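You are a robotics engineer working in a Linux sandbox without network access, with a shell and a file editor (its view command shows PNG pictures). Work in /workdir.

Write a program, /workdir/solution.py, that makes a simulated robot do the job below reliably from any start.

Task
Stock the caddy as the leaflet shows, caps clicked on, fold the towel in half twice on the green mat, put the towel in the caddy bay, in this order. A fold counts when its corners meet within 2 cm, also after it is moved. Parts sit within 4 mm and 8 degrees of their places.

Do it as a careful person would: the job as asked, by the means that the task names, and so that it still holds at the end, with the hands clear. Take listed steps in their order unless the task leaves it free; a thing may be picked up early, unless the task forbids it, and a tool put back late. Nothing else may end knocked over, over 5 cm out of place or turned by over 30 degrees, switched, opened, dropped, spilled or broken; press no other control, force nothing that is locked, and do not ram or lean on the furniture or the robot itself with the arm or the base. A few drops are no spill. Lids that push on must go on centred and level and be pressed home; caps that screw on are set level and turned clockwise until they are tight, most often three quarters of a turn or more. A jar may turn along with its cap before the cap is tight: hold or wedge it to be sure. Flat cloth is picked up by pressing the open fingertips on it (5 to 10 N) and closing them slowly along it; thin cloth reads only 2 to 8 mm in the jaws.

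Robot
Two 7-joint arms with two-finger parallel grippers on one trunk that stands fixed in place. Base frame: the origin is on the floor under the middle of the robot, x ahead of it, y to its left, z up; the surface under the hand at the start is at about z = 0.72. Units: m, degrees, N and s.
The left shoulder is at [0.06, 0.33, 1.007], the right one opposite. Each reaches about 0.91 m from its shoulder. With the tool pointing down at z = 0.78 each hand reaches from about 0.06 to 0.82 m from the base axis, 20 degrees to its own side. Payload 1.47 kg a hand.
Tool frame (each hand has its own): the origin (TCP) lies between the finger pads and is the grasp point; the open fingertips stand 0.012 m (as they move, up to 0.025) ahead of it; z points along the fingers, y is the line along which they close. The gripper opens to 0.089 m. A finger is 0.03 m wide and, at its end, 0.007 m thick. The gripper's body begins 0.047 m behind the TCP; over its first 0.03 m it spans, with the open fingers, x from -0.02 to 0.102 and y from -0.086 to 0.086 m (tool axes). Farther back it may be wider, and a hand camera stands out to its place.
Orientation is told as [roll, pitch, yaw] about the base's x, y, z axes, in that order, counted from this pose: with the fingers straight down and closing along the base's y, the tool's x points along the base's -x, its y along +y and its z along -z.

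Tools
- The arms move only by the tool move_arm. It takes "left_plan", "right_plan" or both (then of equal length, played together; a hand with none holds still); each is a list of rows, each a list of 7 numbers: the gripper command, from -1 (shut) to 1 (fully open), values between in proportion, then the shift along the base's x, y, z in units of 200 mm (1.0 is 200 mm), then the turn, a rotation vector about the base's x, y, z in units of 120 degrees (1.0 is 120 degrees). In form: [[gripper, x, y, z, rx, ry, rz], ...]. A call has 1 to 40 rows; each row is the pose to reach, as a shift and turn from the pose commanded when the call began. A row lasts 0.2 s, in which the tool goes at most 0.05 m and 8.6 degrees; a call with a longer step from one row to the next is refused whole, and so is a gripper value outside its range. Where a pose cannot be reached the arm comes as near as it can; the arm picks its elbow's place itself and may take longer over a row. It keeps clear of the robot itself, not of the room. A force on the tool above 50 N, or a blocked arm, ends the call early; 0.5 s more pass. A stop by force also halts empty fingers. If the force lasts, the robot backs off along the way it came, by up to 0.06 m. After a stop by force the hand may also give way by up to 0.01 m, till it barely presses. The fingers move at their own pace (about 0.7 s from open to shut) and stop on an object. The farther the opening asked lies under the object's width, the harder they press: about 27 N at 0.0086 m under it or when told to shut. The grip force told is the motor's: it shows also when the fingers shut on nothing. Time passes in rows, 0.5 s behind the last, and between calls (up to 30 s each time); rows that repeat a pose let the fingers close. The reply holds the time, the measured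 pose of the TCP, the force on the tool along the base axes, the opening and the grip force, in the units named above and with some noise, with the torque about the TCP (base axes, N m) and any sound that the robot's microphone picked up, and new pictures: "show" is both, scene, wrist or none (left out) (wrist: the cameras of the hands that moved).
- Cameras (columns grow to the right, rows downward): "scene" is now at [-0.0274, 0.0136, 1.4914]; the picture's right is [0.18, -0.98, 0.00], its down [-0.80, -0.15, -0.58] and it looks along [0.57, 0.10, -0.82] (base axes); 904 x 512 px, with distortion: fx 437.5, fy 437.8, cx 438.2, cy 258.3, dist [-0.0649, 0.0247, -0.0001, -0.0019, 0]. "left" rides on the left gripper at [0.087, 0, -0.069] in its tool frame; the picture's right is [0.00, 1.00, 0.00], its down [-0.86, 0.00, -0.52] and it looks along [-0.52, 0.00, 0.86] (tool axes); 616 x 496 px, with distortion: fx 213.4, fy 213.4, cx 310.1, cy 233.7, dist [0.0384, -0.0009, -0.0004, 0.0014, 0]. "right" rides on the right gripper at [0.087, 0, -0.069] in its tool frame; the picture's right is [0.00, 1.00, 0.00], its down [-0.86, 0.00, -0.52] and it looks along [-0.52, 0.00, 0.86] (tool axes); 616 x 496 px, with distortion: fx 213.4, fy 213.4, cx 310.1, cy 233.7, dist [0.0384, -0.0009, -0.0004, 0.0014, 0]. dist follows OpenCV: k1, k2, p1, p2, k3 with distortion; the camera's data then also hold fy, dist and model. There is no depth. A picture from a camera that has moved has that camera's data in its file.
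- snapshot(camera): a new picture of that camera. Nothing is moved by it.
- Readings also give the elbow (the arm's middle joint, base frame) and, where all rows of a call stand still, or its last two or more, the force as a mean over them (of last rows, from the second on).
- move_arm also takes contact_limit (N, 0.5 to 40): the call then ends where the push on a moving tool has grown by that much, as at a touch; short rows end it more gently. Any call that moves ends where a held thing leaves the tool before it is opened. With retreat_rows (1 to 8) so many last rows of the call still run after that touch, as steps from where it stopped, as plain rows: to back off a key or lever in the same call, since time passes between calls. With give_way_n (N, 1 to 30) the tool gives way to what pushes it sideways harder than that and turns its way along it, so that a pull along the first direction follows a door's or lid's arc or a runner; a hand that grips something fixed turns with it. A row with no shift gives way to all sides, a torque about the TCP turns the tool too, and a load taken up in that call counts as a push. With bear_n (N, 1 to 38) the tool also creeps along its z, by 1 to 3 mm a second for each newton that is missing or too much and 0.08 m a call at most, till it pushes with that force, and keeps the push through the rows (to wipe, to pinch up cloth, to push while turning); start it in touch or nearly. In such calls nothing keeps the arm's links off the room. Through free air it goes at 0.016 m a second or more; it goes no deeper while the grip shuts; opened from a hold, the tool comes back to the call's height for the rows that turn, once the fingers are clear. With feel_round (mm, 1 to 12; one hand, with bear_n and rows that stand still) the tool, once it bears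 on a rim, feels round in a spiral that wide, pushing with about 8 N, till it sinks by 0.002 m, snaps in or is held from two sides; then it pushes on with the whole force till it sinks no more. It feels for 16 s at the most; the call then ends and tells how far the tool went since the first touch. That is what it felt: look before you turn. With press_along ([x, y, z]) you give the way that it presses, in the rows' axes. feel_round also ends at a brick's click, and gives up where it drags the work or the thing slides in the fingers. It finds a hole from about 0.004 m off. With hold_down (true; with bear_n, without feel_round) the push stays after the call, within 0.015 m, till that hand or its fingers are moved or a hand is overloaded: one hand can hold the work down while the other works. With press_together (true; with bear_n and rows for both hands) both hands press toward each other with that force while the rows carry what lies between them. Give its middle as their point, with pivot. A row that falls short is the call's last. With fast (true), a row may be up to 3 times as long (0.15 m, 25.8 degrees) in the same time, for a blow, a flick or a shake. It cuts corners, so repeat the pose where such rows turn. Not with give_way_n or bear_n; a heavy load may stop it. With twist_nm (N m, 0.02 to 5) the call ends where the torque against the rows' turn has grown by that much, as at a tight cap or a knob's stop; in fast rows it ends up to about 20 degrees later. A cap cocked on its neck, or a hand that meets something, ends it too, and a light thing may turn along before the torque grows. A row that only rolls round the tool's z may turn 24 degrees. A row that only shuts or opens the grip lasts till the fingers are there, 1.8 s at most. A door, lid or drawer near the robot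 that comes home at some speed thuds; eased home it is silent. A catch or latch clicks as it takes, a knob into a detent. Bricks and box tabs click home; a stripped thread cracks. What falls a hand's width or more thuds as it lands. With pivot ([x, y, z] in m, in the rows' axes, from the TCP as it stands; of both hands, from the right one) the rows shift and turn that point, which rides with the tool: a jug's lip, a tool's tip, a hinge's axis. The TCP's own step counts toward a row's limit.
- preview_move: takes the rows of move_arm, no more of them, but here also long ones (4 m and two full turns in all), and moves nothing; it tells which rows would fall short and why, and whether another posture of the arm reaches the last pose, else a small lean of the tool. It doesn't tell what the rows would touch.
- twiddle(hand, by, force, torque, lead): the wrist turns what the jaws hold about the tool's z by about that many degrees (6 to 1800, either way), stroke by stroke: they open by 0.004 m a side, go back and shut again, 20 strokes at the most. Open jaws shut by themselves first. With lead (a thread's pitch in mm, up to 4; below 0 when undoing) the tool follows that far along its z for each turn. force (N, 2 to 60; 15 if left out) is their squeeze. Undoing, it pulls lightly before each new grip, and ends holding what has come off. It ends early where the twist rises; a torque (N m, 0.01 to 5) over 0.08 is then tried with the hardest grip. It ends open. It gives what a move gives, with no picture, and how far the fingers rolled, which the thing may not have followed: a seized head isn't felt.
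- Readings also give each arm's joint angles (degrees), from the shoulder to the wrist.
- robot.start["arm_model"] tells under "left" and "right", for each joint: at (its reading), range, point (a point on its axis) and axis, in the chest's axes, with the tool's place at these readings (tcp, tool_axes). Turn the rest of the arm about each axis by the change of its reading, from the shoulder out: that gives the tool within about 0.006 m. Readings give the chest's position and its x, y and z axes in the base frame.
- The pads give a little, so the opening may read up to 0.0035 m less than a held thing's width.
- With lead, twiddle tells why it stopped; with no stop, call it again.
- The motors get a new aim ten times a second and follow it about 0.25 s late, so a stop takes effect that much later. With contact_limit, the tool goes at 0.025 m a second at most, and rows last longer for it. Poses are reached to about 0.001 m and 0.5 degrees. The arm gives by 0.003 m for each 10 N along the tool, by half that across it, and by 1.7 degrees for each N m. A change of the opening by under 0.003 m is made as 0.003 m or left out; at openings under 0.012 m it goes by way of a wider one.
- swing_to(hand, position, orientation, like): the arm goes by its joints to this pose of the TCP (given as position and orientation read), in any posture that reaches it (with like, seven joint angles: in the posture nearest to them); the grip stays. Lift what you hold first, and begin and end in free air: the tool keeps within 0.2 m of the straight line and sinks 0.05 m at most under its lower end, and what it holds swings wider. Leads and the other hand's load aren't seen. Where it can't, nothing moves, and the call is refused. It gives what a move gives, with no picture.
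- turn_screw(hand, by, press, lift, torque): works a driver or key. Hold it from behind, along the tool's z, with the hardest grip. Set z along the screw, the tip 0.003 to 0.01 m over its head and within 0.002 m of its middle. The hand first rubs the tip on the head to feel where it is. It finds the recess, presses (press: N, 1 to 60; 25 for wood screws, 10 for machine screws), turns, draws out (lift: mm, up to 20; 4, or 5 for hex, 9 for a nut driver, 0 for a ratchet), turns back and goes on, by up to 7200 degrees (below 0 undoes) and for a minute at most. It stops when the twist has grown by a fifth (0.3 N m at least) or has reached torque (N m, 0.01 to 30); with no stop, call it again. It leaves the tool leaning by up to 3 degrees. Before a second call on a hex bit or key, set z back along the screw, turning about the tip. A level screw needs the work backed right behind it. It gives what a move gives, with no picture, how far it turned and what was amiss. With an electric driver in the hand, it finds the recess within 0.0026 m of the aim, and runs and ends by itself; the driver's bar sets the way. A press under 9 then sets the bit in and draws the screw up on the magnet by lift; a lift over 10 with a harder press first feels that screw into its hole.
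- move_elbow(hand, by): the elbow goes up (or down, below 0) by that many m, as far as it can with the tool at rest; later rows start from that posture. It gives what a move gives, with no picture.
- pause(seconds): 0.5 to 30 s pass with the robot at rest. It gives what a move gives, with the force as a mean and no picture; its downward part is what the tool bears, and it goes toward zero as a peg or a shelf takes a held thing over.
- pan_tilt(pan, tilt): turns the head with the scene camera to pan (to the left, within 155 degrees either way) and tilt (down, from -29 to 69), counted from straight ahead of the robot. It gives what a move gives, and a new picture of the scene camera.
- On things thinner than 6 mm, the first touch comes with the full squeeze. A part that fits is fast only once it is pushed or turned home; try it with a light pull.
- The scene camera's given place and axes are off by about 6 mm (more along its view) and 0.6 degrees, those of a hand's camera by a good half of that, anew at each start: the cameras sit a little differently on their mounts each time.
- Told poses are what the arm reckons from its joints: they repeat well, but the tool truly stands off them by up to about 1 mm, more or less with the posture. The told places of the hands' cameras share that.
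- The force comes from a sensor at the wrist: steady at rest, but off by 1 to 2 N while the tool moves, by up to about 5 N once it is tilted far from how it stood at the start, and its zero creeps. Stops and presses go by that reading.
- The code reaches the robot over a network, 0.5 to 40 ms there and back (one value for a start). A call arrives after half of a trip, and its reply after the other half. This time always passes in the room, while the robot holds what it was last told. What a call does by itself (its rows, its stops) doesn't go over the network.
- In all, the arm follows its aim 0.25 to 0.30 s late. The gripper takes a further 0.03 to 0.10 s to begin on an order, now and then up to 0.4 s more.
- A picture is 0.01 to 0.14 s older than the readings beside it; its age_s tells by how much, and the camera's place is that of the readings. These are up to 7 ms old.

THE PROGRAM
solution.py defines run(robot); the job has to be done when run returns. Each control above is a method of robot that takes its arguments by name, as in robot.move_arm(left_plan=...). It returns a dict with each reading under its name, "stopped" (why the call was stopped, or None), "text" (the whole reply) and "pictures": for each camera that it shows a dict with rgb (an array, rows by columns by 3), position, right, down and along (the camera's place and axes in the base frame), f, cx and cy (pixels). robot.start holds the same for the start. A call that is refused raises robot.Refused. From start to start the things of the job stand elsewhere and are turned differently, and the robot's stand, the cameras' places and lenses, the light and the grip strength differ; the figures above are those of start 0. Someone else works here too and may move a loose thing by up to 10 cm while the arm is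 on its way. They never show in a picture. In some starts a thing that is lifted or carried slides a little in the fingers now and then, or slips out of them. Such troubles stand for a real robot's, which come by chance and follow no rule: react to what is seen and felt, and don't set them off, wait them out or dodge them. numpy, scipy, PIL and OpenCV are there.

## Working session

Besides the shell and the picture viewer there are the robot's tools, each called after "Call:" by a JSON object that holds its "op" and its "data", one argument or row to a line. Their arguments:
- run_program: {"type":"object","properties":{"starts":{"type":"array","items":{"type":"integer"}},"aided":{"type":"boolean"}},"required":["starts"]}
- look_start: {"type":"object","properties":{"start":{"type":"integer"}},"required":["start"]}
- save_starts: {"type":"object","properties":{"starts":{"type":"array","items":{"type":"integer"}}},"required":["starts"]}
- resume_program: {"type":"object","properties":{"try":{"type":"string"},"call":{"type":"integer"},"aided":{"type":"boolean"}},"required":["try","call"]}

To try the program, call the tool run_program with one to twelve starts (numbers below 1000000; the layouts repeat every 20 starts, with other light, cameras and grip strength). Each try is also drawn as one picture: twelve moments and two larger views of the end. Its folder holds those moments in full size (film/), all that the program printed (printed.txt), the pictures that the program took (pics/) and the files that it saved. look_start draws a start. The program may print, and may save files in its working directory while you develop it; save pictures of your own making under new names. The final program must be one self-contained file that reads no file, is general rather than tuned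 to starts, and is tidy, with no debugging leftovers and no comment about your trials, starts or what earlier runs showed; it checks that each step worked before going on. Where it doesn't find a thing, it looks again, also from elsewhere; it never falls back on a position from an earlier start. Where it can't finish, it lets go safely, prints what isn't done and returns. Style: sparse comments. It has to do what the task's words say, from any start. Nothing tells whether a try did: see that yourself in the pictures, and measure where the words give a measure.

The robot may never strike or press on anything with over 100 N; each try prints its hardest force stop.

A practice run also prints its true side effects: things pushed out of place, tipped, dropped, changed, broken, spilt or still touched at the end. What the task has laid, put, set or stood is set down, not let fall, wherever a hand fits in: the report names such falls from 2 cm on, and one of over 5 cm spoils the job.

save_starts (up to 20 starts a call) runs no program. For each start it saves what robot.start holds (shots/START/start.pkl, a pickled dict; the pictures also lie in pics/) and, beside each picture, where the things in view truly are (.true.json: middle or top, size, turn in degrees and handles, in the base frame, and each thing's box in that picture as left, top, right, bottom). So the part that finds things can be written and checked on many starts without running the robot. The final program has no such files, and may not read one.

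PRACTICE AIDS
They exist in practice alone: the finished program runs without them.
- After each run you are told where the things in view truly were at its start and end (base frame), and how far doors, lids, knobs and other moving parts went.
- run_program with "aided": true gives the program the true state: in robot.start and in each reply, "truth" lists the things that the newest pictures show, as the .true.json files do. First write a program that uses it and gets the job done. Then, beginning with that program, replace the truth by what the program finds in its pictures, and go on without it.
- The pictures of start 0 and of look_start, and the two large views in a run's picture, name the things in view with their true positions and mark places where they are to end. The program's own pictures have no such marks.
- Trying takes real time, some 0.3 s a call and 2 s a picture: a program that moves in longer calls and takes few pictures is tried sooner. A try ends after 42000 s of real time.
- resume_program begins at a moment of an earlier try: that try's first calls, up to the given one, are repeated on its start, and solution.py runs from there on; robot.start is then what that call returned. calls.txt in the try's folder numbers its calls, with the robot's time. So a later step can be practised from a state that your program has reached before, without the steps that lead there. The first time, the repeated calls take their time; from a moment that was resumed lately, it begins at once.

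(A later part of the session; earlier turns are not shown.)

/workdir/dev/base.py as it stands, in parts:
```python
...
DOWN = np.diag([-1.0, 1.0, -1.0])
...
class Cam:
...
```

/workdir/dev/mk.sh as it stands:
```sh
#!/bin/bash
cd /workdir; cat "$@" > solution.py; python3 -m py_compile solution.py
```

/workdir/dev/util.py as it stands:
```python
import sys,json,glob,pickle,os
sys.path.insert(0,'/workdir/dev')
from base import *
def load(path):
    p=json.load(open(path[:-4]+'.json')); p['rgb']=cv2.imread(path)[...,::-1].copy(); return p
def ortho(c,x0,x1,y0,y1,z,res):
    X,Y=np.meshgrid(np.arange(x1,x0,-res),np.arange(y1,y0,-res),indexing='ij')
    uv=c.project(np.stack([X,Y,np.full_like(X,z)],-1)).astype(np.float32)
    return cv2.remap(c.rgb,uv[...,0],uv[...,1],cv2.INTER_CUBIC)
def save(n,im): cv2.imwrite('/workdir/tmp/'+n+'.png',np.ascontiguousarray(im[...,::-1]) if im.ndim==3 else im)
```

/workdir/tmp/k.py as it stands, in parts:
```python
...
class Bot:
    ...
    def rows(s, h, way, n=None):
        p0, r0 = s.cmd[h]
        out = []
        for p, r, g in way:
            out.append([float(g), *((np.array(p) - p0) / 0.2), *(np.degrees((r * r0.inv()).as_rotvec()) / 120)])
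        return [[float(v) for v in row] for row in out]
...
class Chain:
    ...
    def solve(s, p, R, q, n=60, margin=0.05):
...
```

View /workdir/tmp/a.png

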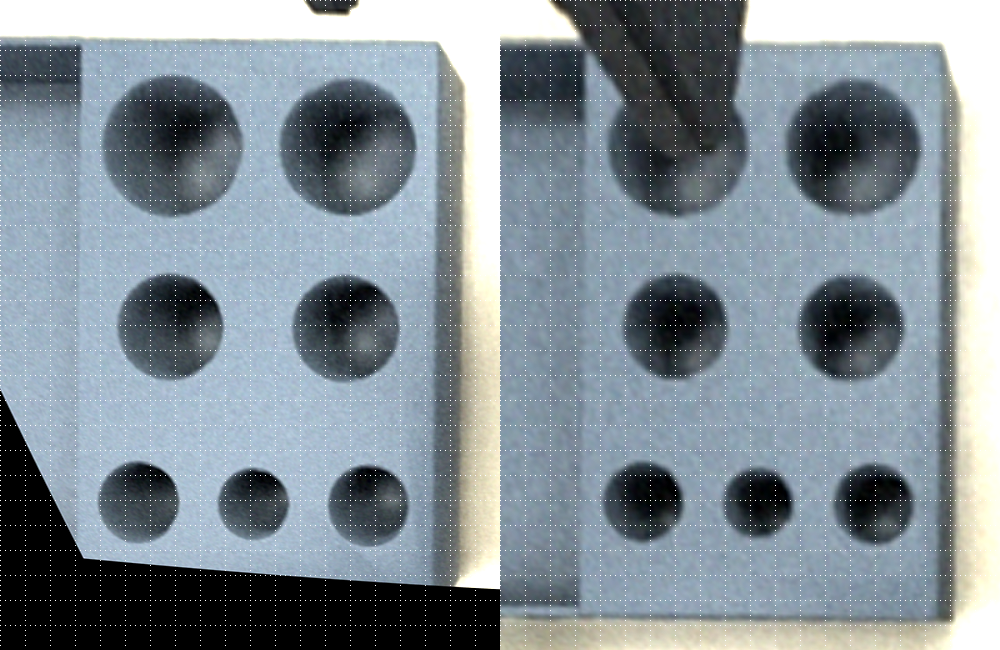

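```bash
cd /workdir
mkdir -p src && cat > src/00_head.py <<'EOF'
"""Stock the cleaning caddy, fold the towel twice on the mat and lay it in the caddy's bay."""
import math

import cv2
import numpy as np
from scipy import ndimage, optimize
from scipy.spatial.transform import Rotation as Rot

TABLE = 0.72
MAT = TABLE + 0.002
HANDS = ('left', 'right')
FULL = 0.089
TOOL_AT_REST = np.diag([-1.0, 1.0, -1.0])
UP = np.array([0.0, 0.0, 1.0])


class Failed(Exception):
    pass


def unit(v):
    return np.asarray(v, float) / max(np.linalg.norm(v), 1e-12)


def at(xy, z):
    return np.array([xy[0], xy[1], z], float)


def heading(v):
    return math.degrees(math.atan2(v[1], v[0]))


def toward(angle):
    return np.array([math.cos(math.radians(angle)), math.sin(math.radians(angle))])


def wrap(angle):
    return (angle + 180) % 360 - 180


def turn2(angle):
    c, s = toward(angle)
    return np.array([[c, -s], [s, c]])


def attitude(yaw, pitch=0.0):
    return Rot.from_euler('xyz', [0, pitch, yaw], degrees=True)


def lean(tilt, direction):
    """Rotation that swings the fingers by tilt degrees toward a compass direction."""
    return Rot.from_rotvec(at(toward(direction - 90), 0) * math.radians(tilt))


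def split(rot):
    """A hand's rotation as a lean (rotation vector) and a yaw."""
    axis = rot.apply(UP)
    tilt = unit(np.cross(UP, axis)) * math.acos(np.clip(axis[2], -1, 1))
    return tilt, math.degrees((Rot.from_rotvec(-tilt) * rot).as_rotvec()[2])

EOF
cat > src/10_motion.py <<'EOF'

# ---------------------------------------------------------------- cameras and arms

class View:
    """A picture with its camera; fix is the mounting error (shift, rotation vector)."""

    def __init__(self, picture, fix=np.zeros(6)):
        self.picture = picture
        self.rgb = picture['rgb']
        axes = np.array([picture['right'], picture['down'], picture['along']], float)
        self.pos = np.array(picture['position'], float) + fix[:3] @ axes
        self.axes = Rot.from_rotvec(fix[3:]).as_matrix() @ axes
        self.f = np.array([picture['f'], picture.get('fy', picture['f'])], float)
        self.centre = np.array([picture['cx'], picture['cy']], float)
        self.dist = np.array(picture.get('dist', np.zeros(5)), float)

    def project(self, points):
        q = (np.asarray(points, float) - self.pos) @ self.axes.T
        depth = np.maximum(q[..., 2], 1e-6)
        x, y = np.clip(q[..., 0] / depth, -2.2, 2.2), np.clip(q[..., 1] / depth, -2.2, 2.2)
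        k1, k2, p1, p2, k3 = self.dist
        r2 = x * x + y * y
        gain = 1 + r2 * (k1 + r2 * (k2 + r2 * k3))
        return np.stack([x * gain + 2 * p1 * x * y + p2 * (r2 + 2 * x * x),
                         y * gain + 2 * p2 * x * y + p1 * (r2 + 2 * y * y)], -1) * self.f + self.centre

    def rays(self, pixels):
        pixels = np.asarray(pixels, float)
        lens = np.array([[self.f[0], 0, self.centre[0]], [0, self.f[1], self.centre[1]], [0, 0, 1]])
        flat = cv2.undistortPointsIter(pixels.reshape(-1, 1, 2), lens, self.dist, None, None, (3, 20, 1e-9))
        rays = np.c_[flat.reshape(-1, 2), np.ones(len(flat))] @ self.axes
        return (rays / np.linalg.norm(rays, axis=1)[:, None]).reshape(pixels.shape[:-1] + (3,))

    def on_level(self, pixels, z):
        rays = self.rays(pixels)
        return self.pos + rays * ((z - self.pos[2]) / rays[..., 2])[..., None]

    def sample(self, image, points, outside=0):
        uv = self.project(points).astype(np.float32)
        grid = uv.reshape(-1, uv.shape[-2], 2)
        values = cv2.remap(image, grid, None, cv2.INTER_LINEAR, borderValue=(outside,) * 4)
        return values.reshape(uv.shape[:-1] + image.shape[2:])


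class Chain:
    """Kinematics of one arm."""

    def __init__(self, model, chest):
        self.at = np.radians(model['at'])
        self.low, self.high = np.radians(model['range']).T
        self.points = np.array(model['point']) + chest
        self.axes = np.array([unit(a) for a in model['axis']])
        self.skews = np.array([np.cross(np.eye(3), a) for a in self.axes])
        self.tcp = np.array(model['tcp']) + chest
        self.tool = Rot.from_matrix(np.array(model['tool_axes']).T).as_matrix()
        self.shoulder = self.points[0]
        self.side = np.sign(self.shoulder[1])

    def forward(self, joints):
        rot, shift, points, axes = np.eye(3), np.zeros(3), [], []
        for axis, skew, point, angle in zip(self.axes, self.skews, self.points, joints - self.at):
            points.append(rot @ point + shift)
            axes.append(rot @ axis)
            step = np.eye(3) + math.sin(angle) * skew + (1 - math.cos(angle)) * skew @ skew
            shift = shift + rot @ (point - step @ point)
            rot = rot @ step
        return rot @ self.tcp + shift, rot @ self.tool, np.array(points), np.array(axes)

    def wrist(self, pos, rot):
        return pos + rot.apply([0, 0, 0.245])

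    def twist(self, pos, rot):
        """Rough angle of the last joint with the elbow up."""
        return wrap(180 + self.side * (split(rot)[1] - heading(self.wrist(pos, rot) - self.shoulder)))

    def posture(self, pos, rot, elbow=0.0, bent=30.0):
        """Joint angles for a pose with joint 3 held at elbow degrees, or None."""
        first = 90 + self.side * (90 - 90) - 90 - self.side * heading(self.wrist(pos, rot) - self.shoulder)
        joints = np.radians([first - 0.8 * elbow, 30, elbow, 85, 0, 60, self.twist(pos, rot)])
        aim, free = rot.as_matrix() @ TOOL_AT_REST, [0, 1, 3, 4, 5, 6]
        for _ in range(30):
            tcp, tool, points, axes = self.forward(joints)
            error = np.r_[pos - tcp, 0.3 * cv2.Rodrigues(aim @ tool.T)[0].ravel()]
            if np.linalg.norm(error) < 3e-4:
                joints = np.degrees(joints)
                joints[6] = wrap(joints[6])
                inside = np.all((joints > np.degrees(self.low) + 6) & (joints < np.degrees(self.high) - 6))
                return joints if inside and joints[3] > bent else None
            jacobian = np.c_[np.cross(axes, tcp - points), 0.3 * axes].T[:, free]
            step = jacobian.T @ np.linalg.solve(jacobian @ jacobian.T + 1e-4 * np.eye(6), error)
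            joints[free] += step * min(1, 0.5 / np.abs(step).max())
        return None


class Arms:
    """Absolute moves on top of the robot's relative rows."""

    def __init__(self, robot):
        self.robot = robot
        self.reply = robot.start
        chest = np.array(self.reply['chest position'])
        self.chain = {h: Chain(robot.start['arm_model'][h], chest) for h in HANDS}
        self.gap = {h: FULL for h in HANDS}
        self.aim = {h: self.pose(h) for h in HANDS}
        self.fix = {name: np.zeros(6) for name in (*HANDS, 'scene')}
        self.short = False

    def pose(self, hand):
        return (np.array(self.reply[hand + '_position'], float),
                Rot.from_euler('xyz', self.reply[hand + '_orientation'], degrees=True))

    def force(self, hand):
        return np.array(self.reply[hand + '_force'], float)

    def opening(self, hand):
        return self.reply[hand + '_opening']

    def look(self, camera):
        return View(self.robot.snapshot(camera=camera)['pictures'][camera], self.fix[camera])

    def line(self, hand, pos=None, rot=None, gap=None, step=0.045, count=None, start=None):
        """Rows (position, rotation, gap) along a straight line, turning the way the wrist can."""
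        pos0, rot0 = start[:2] if start else self.aim[hand]
        pos = pos0 if pos is None else np.array(pos, float)
        rot = rot0 if rot is None else rot
        gap = (start[2] if start else self.gap[hand]) if gap is None else gap
        (tilt0, yaw0), (tilt, yaw) = split(rot0), split(rot)
        chain = self.chain[hand]
        wanted = chain.side * (chain.twist(pos, rot) - chain.twist(pos0, rot0))
        turn = wrap(yaw - yaw0)
        if abs(turn) > 5:
            turn = wanted + wrap(turn - wanted)
        angle = math.hypot(turn, math.degrees(np.linalg.norm(tilt - tilt0)))
        count = max(count or 1, math.ceil(np.linalg.norm(pos - pos0) / step), math.ceil(angle / 7.5))
        return [(pos0 + (pos - pos0) * t, Rot.from_rotvec(tilt0 + (tilt - tilt0) * t) * attitude(yaw0 + turn * t), gap)
                for t in np.arange(1, count + 1) / count]

    def play(self, ways, **options):
        """Run the rows of one or both hands; True if all of them ran."""
        count = max(len(way) for way in ways.values())
        ways = {h: list(way) + [way[-1]] * (count - len(way)) for h, way in ways.items()}
        first = 0
        while first < count:
            plans = {h: [[min(1.0, 2 * gap / FULL - 1), *((pos - self.aim[h][0]) / 0.2),
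                          *(np.degrees((rot * self.aim[h][1].inv()).as_rotvec()) / 120)]
                         for pos, rot, gap in way[first:first + 40]] for h, way in ways.items()}
            size = min(next((i for i, row in enumerate(plan) if np.linalg.norm(row[4:]) > 1.4), len(plan))
                       for plan in plans.values())
            self.reply = self.robot.move_arm(
                **{h + '_plan': np.array(plan[:size]).tolist() for h, plan in plans.items()}, **options)
            first += size
            self.short = 'out of reach' in self.reply['text']
            astray = self.short or bool(self.reply['stopped'])
            for h, way in ways.items():
                pos, rot, self.gap[h] = way[first - 1]
                drifted = np.linalg.norm(self.pose(h)[0] - pos) > 0.012
                self.aim[h] = self.pose(h) if astray or drifted or 'bear_n' in options else (pos, rot)
            if astray:
                return False
        return True

    def move(self, hand, pos=None, rot=None, gap=None, step=0.045, count=None, **options):
        return self.play({hand: self.line(hand, pos, rot, gap, step, count)}, **options)

    def swing(self, hand, pos, rot, elbow=0.0):
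        """Go by the joints to a pose in free air, in a known posture."""
        joints = self.chain[hand].posture(pos, rot, elbow)
        if joints is None:
            return False
        try:
            self.reply = self.robot.swing_to(hand=hand, position=[float(v) for v in pos], like=joints.tolist(),
                                             orientation=rot.as_euler('xyz', degrees=True).tolist())
        except self.robot.Refused:
            return False
        arrived = np.linalg.norm(self.pose(hand)[0] - pos) < 0.004 and not self.reply['stopped']
        self.aim[hand] = (np.array(pos, float), rot) if arrived else self.pose(hand)
        return arrived

EOF
sed -i 's/first = 90 + self.side \* (90 - 90) - 90 - self.side \* heading/first = -self.side * heading/' src/10_motion.py
cat > dev/dbg.py <<'EOF'

# ---- dev only
import pickle, time
def note(a, h, tag=''):
    r = a.reply
    keep = [l[:170] for l in r['text'].split('\n') if not l.startswith(('left_', 'right_', 'chest', 'head', 'time', 'left joints', 'right joints', 'stopped in row'))]
    print(tag, 't', r['time_s'], f"{r[h + '_position']} {r[h + '_orientation']} F{r[h + '_force']} o{r[h + '_opening']} g{r[h + '_grip_force']} q{[round(v) for v in r[h + '_joint angles']]}", 'STOP' if r['stopped'] else '', keep or '')
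def truth(r):
    return {t['name']: t for t in r.get('truth', [])}
def tw(r):
    t = truth(r).get('towel')
    if t:
        c = np.array(t['own_corners'])
        print('   towel', t['own_corners'], 'open', t['lies_open'], 'top', t['top_z'], 'sides', np.round(np.linalg.norm(c - np.roll(c, 1, 0), axis=1), 3))
        return c
EOF
cat src/00_head.py src/10_motion.py > tmp/k.py; cat >> tmp/k.py <<'EOF'
import pickle,time
s=pickle.load(open('/workdir/shots/0/start.pkl','rb'))
for h,sg in (('left',1),('right',-1)):
    c=Chain(s['arm_model'][h],np.array(s['chest position']))
    for p,yaw in (([0.5,0.1*sg,0.8],90),([0.5,0.1*sg,0.8],180),([0.3,0.5*sg,1.05],180),([0.3,0.1*sg,0.75],270),([0.74,0.3*sg,0.75],30)):
        for e in (0,-40,40):
            t=time.time(); q=c.posture(np.array(p),attitude(yaw*sg),e)
            print(h,p,yaw,e,None if q is None else (q.round(),c.forward(np.radians(q))[2][3].round(2)),round(c.twist(np.array(p),attitude(yaw*sg))),round(time.time()-t,4))
EOF
python3 tmp/k.py
```

```text
left [0.5, 0.1, 0.8] 90 0 (array([ 28.,  19.,   0., 122.,   0.,  39., -62.]), array([0.19, 0.26, 1.27])) -62 0.0019
left [0.5, 0.1, 0.8] 90 -40 (array([ 66.,  25., -40., 121.,  24.,  42., -79.]), array([0.16, 0.2 , 1.26])) -62 0.0012
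left [0.5, 0.1, 0.8] 90 40 (array([-11.,  25.,  40., 121., -24.,  42., -45.]), array([0.22, 0.33, 1.26])) -62 0.0011
left [0.5, 0.1, 0.8] 180 0 (array([ 28.,  19.,   0., 122.,   0.,  39.,  28.]), array([0.19, 0.26, 1.27])) 28 0.0012
left [0.5, 0.1, 0.8] 180 -40 (array([ 66.,  25., -40., 121.,  24.,  42.,  11.]), array([0.16, 0.2 , 1.26])) 28 0.001
left [0.5, 0.1, 0.8] 180 40 (array([-11.,  25.,  40., 121., -24.,  42.,  45.]), array([0.22, 0.33, 1.26])) 28 0.001
left [0.3, 0.5, 1.05] 180 0 (array([-35., -37.,   0., 136.,   0.,  81., -35.]), array([-0.05,  0.25,  1.27])) -35 0.001
left [0.3, 0.5, 1.05] 180 -40 (array([ 29., -55., -40., 133., -32.,  94.,   1.]), array([-0.11,  0.46,  1.21])) -35 0.0012
left [0.3, 0.5, 1.05] 180 40 (array([-99., -55.,  40., 133.,  32.,  94., -71.]), array([0.13, 0.12, 1.21])) -35 0.0011
left [0.3, 0.1, 0.75] 270 0 (array([ 44.,   4.,   0., 157.,   0.,  19., 134.]), array([0.11, 0.28, 1.3 ])) 134 0.001
left [0.3, 0.1, 0.75] 270 -40 (array([ 86.,   5., -40., 157.,  10.,  19., 126.]), array([0.1 , 0.27, 1.3 ])) 134 0.0011
left [0.3, 0.1, 0.75] 270 40 (array([  2.,   5.,  40., 157., -10.,  19., 141.]), array([0.13, 0.29, 1.3 ])) 134 0.0017
left [0.74, 0.3, 0.75] 30 0 (array([   3.,   58.,    0.,   66.,    0.,   57., -147.]), array([0.34, 0.32, 1.12])) -147 0.0009
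left [0.74, 0.3, 0.75] 30 -40 (array([  25.,   65.,  -40.,   64.,   40.,   64., -165.]), array([0.33, 0.24, 1.09])) -147 0.001
left [0.74, 0.3, 0.75] 30 40 (array([ -20.,   65.,   40.,   64.,  -40.,   64., -130.]), array([0.34, 0.39, 1.09])) -147 0.001
right [0.5, -0.1, 0.8] 90 0 (array([ 28.,  19.,   0., 122.,  -0.,  39., -62.]), array([ 0.19, -0.26,  1.27])) -62 0.0009
right [0.5, -0.1, 0.8] 90 -40 (array([ 66.,  25., -40., 121.,  24.,  42., -79.]), array([ 0.16, -0.2 ,  1.26])) -62 0.001
right [0.5, -0.1, 0.8] 90 40 (array([-11.,  25.,  40., 121., -24.,  42., -45.]), array([ 0.22, -0.33,  1.26])) -62 0.001
right [0.5, -0.1, 0.8] 180 0 (array([ 28.,  19.,   0., 122.,  -0.,  39.,  28.]), array([ 0.19, -0.26,  1.27])) 28 0.0008
right [0.5, -0.1, 0.8] 180 -40 (array([ 66.,  25., -40., 121.,  24.,  42.,  11.]), array([ 0.16, -0.2 ,  1.26])) 28 0.001
right [0.5, -0.1, 0.8] 180 40 (array([-11.,  25.,  40., 121., -24.,  42.,  45.]), array([ 0.22, -0.33,  1.26])) 28 0.0009
right [0.3, -0.5, 1.05] 180 0 (array([-35., -37.,   0., 136.,   0.,  81., -35.]), array([-0.05, -0.25,  1.27])) -35 0.001
right [0.3, -0.5, 1.05] 180 -40 (array([ 29., -55., -40., 133., -32.,  94.,   1.]), array([-0.11, -0.46,  1.21])) -35 0.0011
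right [0.3, -0.5, 1.05] 180 40 (array([-99., -55.,  40., 133.,  32.,  94., -71.]), array([ 0.13, -0.12,  1.21])) -35 0.0011
right [0.3, -0.1, 0.75] 270 0 (array([ 44.,   4.,   0., 157.,  -0.,  19., 134.]), array([ 0.11, -0.28,  1.3 ])) 134 0.0009
right [0.3, -0.1, 0.75] 270 -40 (array([ 86.,   5., -40., 157.,  10.,  19., 126.]), array([ 0.1 , -0.27,  1.3 ])) 134 0.0011
right [0.3, -0.1, 0.75] 270 40 (array([  2.,   5.,  40., 157., -10.,  19., 141.]), array([ 0.13, -0.29,  1.3 ])) 134 0.0012
right [0.74, -0.3, 0.75] 30 0 (array([   3.,   58.,    0.,   66.,   -0.,   57., -147.]), array([ 0.34, -0.32,  1.12])) -147 0.0008
right [0.74, -0.3, 0.75] 30 -40 (array([  25.,   65.,  -40.,   64.,   40.,   64., -165.]), array([ 0.33, -0.24,  1.09])) -147 0.001
right [0.74, -0.3, 0.75] 30 40 (array([ -20.,   65.,   40.,   64.,  -40.,   64., -130.]), array([ 0.34, -0.39,  1.09])) -147 0.001
```

```bash
cd /workdir && cat > dev/e4.py <<'EOF'

def run(robot):
    a = Arms(robot)
    print(a.swing('left', np.array([0.3, 0.55, 1.05]), attitude(180), -20)); note(a, 'left')
    out = []
    cam = np.array(robot.start['pictures']['scene']['position'])
    p = np.array([0.40, 0.10, 1.12])
    v = unit((cam - p) * [1, 0, 1])
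    z = np.array([0, 1.0, 0])
    for name, x, gaps in (('front', -v, (0.089, 0.066, 0.05, 0.04, 0.026, 0.0)), ('side', np.cross(v, z), (0.089, 0.04)), ('side2', -np.cross(v, z), (0.04,))):
        R = Rot.from_matrix(np.c_[x, np.cross(z, x), z] @ TOOL_AT_REST)
        ok = a.swing('right', p, R); note(a, 'right', name + str(ok))
        if not ok:
            for e in (30, -30, 60, -60):
                if a.swing('right', p, R, e): break
            else: continue
        for g in gaps:
            a.move('right', gap=g, count=2)
            w = a.look('scene')
            out.append((name, g, a.pose('right')[0], a.pose('right')[1].as_matrix(), w.picture))
    pickle.dump(out, open('grip.pkl', 'wb'))
EOF
dev/mk.sh src/00_head.py src/10_motion.py dev/dbg.py dev/e4.py
```

```text
(no output)
```

Call:
{"op": "run_program", "data": {
  "starts": [2]
}}

```text
start 2: the program ran to its end; ended at 24 s after 22 calls; force stops 0; side effects: none; picture: runs/006_start2/film.png
truly, at the start (base frame, m): cleaning caddy middle [0.645, -0.17, 0.738], turned -88.0 degrees; air duster can middle [0.42, 0.004, 0.8], turned -12.0 degrees; wipes pot middle [0.436, -0.22, 0.761], turned 5.0 degrees; blue spray bottle middle [0.393, -0.152, 0.772], turned -2.0 degrees; green spray bottle middle [0.479, -0.127, 0.772], turned -2.0 degrees; swab tube middle [0.351, -0.301, 0.759], turned 92.0 degrees; keyboard brush middle [0.384, -0.356, 0.76], turned -135.0 degrees; label remover bottle middle [0.39, -0.065, 0.757], turned 38.0 degrees; blue spray cap middle [0.34, -0.101, 0.733], turned 177.0 degrees; green spray cap middle [0.37, -0.242, 0.733], turned -146.0 degrees; red spray cap middle [0.327, -0.353, 0.733], turned -12.0 degrees; teal pot lid middle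 [0.472, -0.326, 0.728], turned -70.0 degrees; towel middle [0.505, 0.295, 0.74], its own corners [[0.535, 0.346, 0.723], [0.598, 0.261, 0.76], [0.581, 0.204, 0.723], [0.371, 0.29, 0.723]], 30% lying open; green mat top [0.56, 0.25, 0.722], turned -90.0 degrees; caddy bay top [0.643, -0.1, 0.725], turned -88.0 degrees
truly, at the end (base frame, m): cleaning caddy middle [0.645, -0.17, 0.738], turned -88.0 degrees; air duster can middle [0.42, 0.004, 0.8], turned -12.0 degrees; wipes pot middle [0.436, -0.22, 0.761], turned 5.0 degrees; blue spray bottle middle [0.393, -0.152, 0.772], turned -2.0 degrees; green spray bottle middle [0.479, -0.127, 0.772], turned -2.0 degrees; swab tube middle [0.351, -0.301, 0.759], turned 92.0 degrees; keyboard brush middle [0.384, -0.356, 0.76], turned -135.0 degrees; label remover bottle middle [0.39, -0.065, 0.757], turned 38.0 degrees; blue spray cap middle [0.34, -0.101, 0.733], turned 177.0 degrees; green spray cap middle [0.37, -0.242, 0.733], turned -146.0 degrees; red spray cap middle [0.327, -0.353, 0.733], turned -12.0 degrees; teal pot lid middle [0.472, -0.326, 0.728], turned -70.0 degrees; towel middle [0.505, 0.295, 0.74], its own corners [[0.535, 0.346, 0.723], [0.598, 0.261, 0.76], [0.581, 0.204, 0.723], [0.371, 0.29, 0.723]], 30% lying open; green mat top [0.56, 0.25, 0.722], turned -90.0 degrees; caddy bay top [0.643, -0.1, 0.725], turned -88.0 degrees
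True
 t 3.1 [0.2997, 0.55, 1.05] [0.0, 0.1, -180.0] F[0.3, 0.1, 0.3] o0.0889 g0.1 q[-17, -32, -20, 131, -11, 80, -32]  
frontTrue t 6.5 [0.4001, 0.1007, 1.1202] [-90.1, -41.0, -179.9] F[-0.9, -0.3, -0.3] o0.0889 g0.1 q[34, -8, -1, 133, 111, 64, 1]  
sideTrue t 16.2 [0.4002, 0.0998, 1.12] [90.1, -48.9, -0.3] F[-0.4, 0.1, -1.0] o0.0 g19.5 q[35, -8, -2, 133, 111, 63, 91]  
side2True t 23.5 [0.3999, 0.0999, 1.1201] [-90.2, 48.9, 179.7] F[-0.8, -0.4, -0.6] o0.04 g0.1 q[30, -8, 3, 133, 111, 64, -89]
```

```bash
cd /workdir; d=$(ls -d runs/* | tail -1); ls $d; cat $d/calls.txt | head -5; python3 - $d <<'EOF'
import sys; sys.path.insert(0,'/workdir/dev')
from util import *
out=pickle.load(open(glob.glob(sys.argv[1]+'/**/grip.pkl',recursive=True)[0],'rb'))
ims=[]
for name,g,p,R,pic in out:
    c=Cam(pic); M=R@DOWN
    Z,W=np.meshgrid(np.arange(-0.2,0.04,0.0005),np.arange(-0.12,0.12,0.0005),indexing='ij')
    P=p+Z[...,None]*M[:,2]+W[...,None]*M[:,1 if name=='front' else 0]
    uv=c.project(P).astype(np.float32); im=cv2.remap(c.rgb,uv[...,0],uv[...,1],cv2.INTER_CUBIC)
    im=(255*(im/255.)**0.7).astype(np.uint8)
    im[::40,::4]=(255,0,0); im[::4,::40]=(255,0,0); im[400,:]=(0,255,0); im[:,240]=(0,255,0)
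    cv2.putText(im,f'{name} {g}',(5,20),0,0.6,(0,0,255),2); ims.append(im)
while len(ims)%3: ims.append(ims[0]*0)
save('a',np.vstack([np.hstack(ims[k:k+3]) for k in range(0,len(ims),3)]))
EOF
```

```text
calls.txt
film
film.png
grip.pkl
pics
printed.txt
solution.py
1 3.1 s swing_to
2 6.5 s swing_to
3 7.5 s move_arm
4 7.5 s snapshot
5 8.8 s move_arm
```

View /workdir/tmp/a.png

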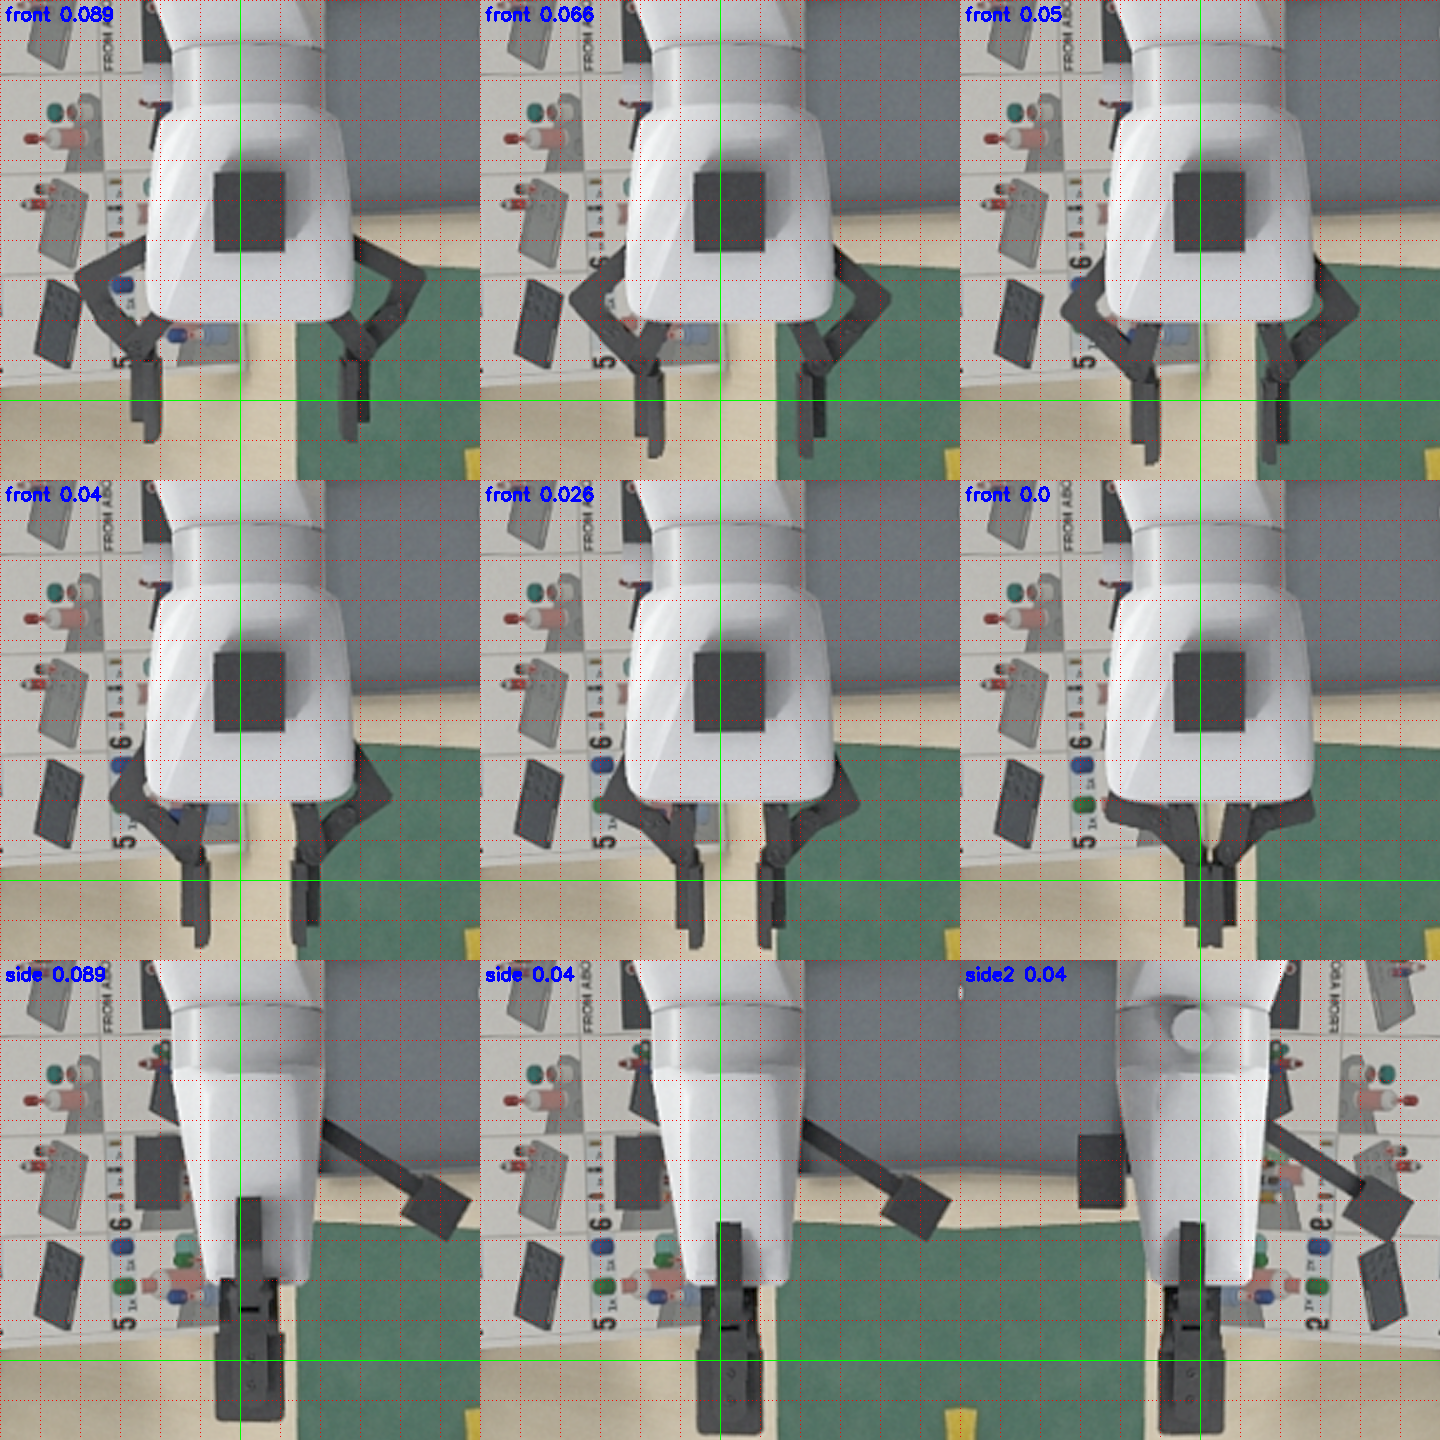

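```bash
cd /workdir
cat > dev/e5.py <<'EOF'

def run(robot):
    a = Arms(robot)
    rng = np.random.default_rng(int(robot.start['left_position'][0] * 1e4))
    out = []
    T = truth(robot.start)
    def shot(tag, cam='right'):
        r = robot.snapshot(camera=cam); T.update(truth(r))
        out.append((tag, r['pictures'][cam], a.pose('right')[0], a.pose('right')[1].as_matrix(), a.opening('right')))
    a.swing('left', np.array([0.3, 0.55, 1.05]), attitude(180), -20)
    a.swing('right', np.array([0.3, -0.55, 1.05]), attitude(-180), -20)
    shot('scene', 'scene')
    c = T['cleaning caddy']; o = np.array(c['centre'][:2]); Q = turn2(c['yaw'] + 90)
    mid = o + Q @ [0, -0.105]
    mid[0] = min(mid[0], 0.70)
    for yaw, z, d in ((-180, 0.92, -0.03), (-90, 0.85, -0.02), (-30, 0.92, 0.0), (-280, 0.86, -0.02)):
        p = at(mid + [d, 0], z)
        if yaw == -180: a.swing('right', p + [0, 0, 0.08], attitude(yaw))
        if z > 0.9: 
            a.move('right', at(a.aim['right'][0], z))
        else:
            a.move('right', at(p, 0.92), attitude(yaw))
        ok = a.move('right', p, attitude(yaw))
        if not ok: note(a, 'right')
        shot('caddy')
    a.move('right', at(a.aim['right'][0], 0.95))
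    for dy, yaw, dx in ((0.13, -225, -0.22), (-0.02, -180, -0.27), (-0.17, -135, -0.22)):
        if not a.move('right', at(o + [dx, dy], 0.95), attitude(yaw)): note(a, 'right')
        shot('parts')
    names = [n for n in T if n not in ('towel', 'green mat', 'caddy bay', 'leaflet', 'cleaning caddy')]
    for n in names:
        t = T[n]; p = np.array(t['centre'][:2])
        top = max(T[m]['foot_top_z'][1] - (0.03 if m != n else -0.01) for m in names if np.linalg.norm(np.array(T[m]['centre'][:2]) - p) < 0.14)
        R = attitude(rng.uniform(-290, -70))
        a.move('right', at(p, 0.93), R, gap=t['size'][0] + 0.016)
        a.move('right', at(p, max(top + 0.065, 0.80)))
        shot(n)
        a.move('right', at(p, 0.93))
    pickle.dump((out, T), open('data.pkl', 'wb'))
    print(robot.pause(seconds=0.5)['time_s'])
EOF
dev/mk.sh src/00_head.py src/10_motion.py dev/dbg.py dev/e5.py
```

```text
(no output)
```

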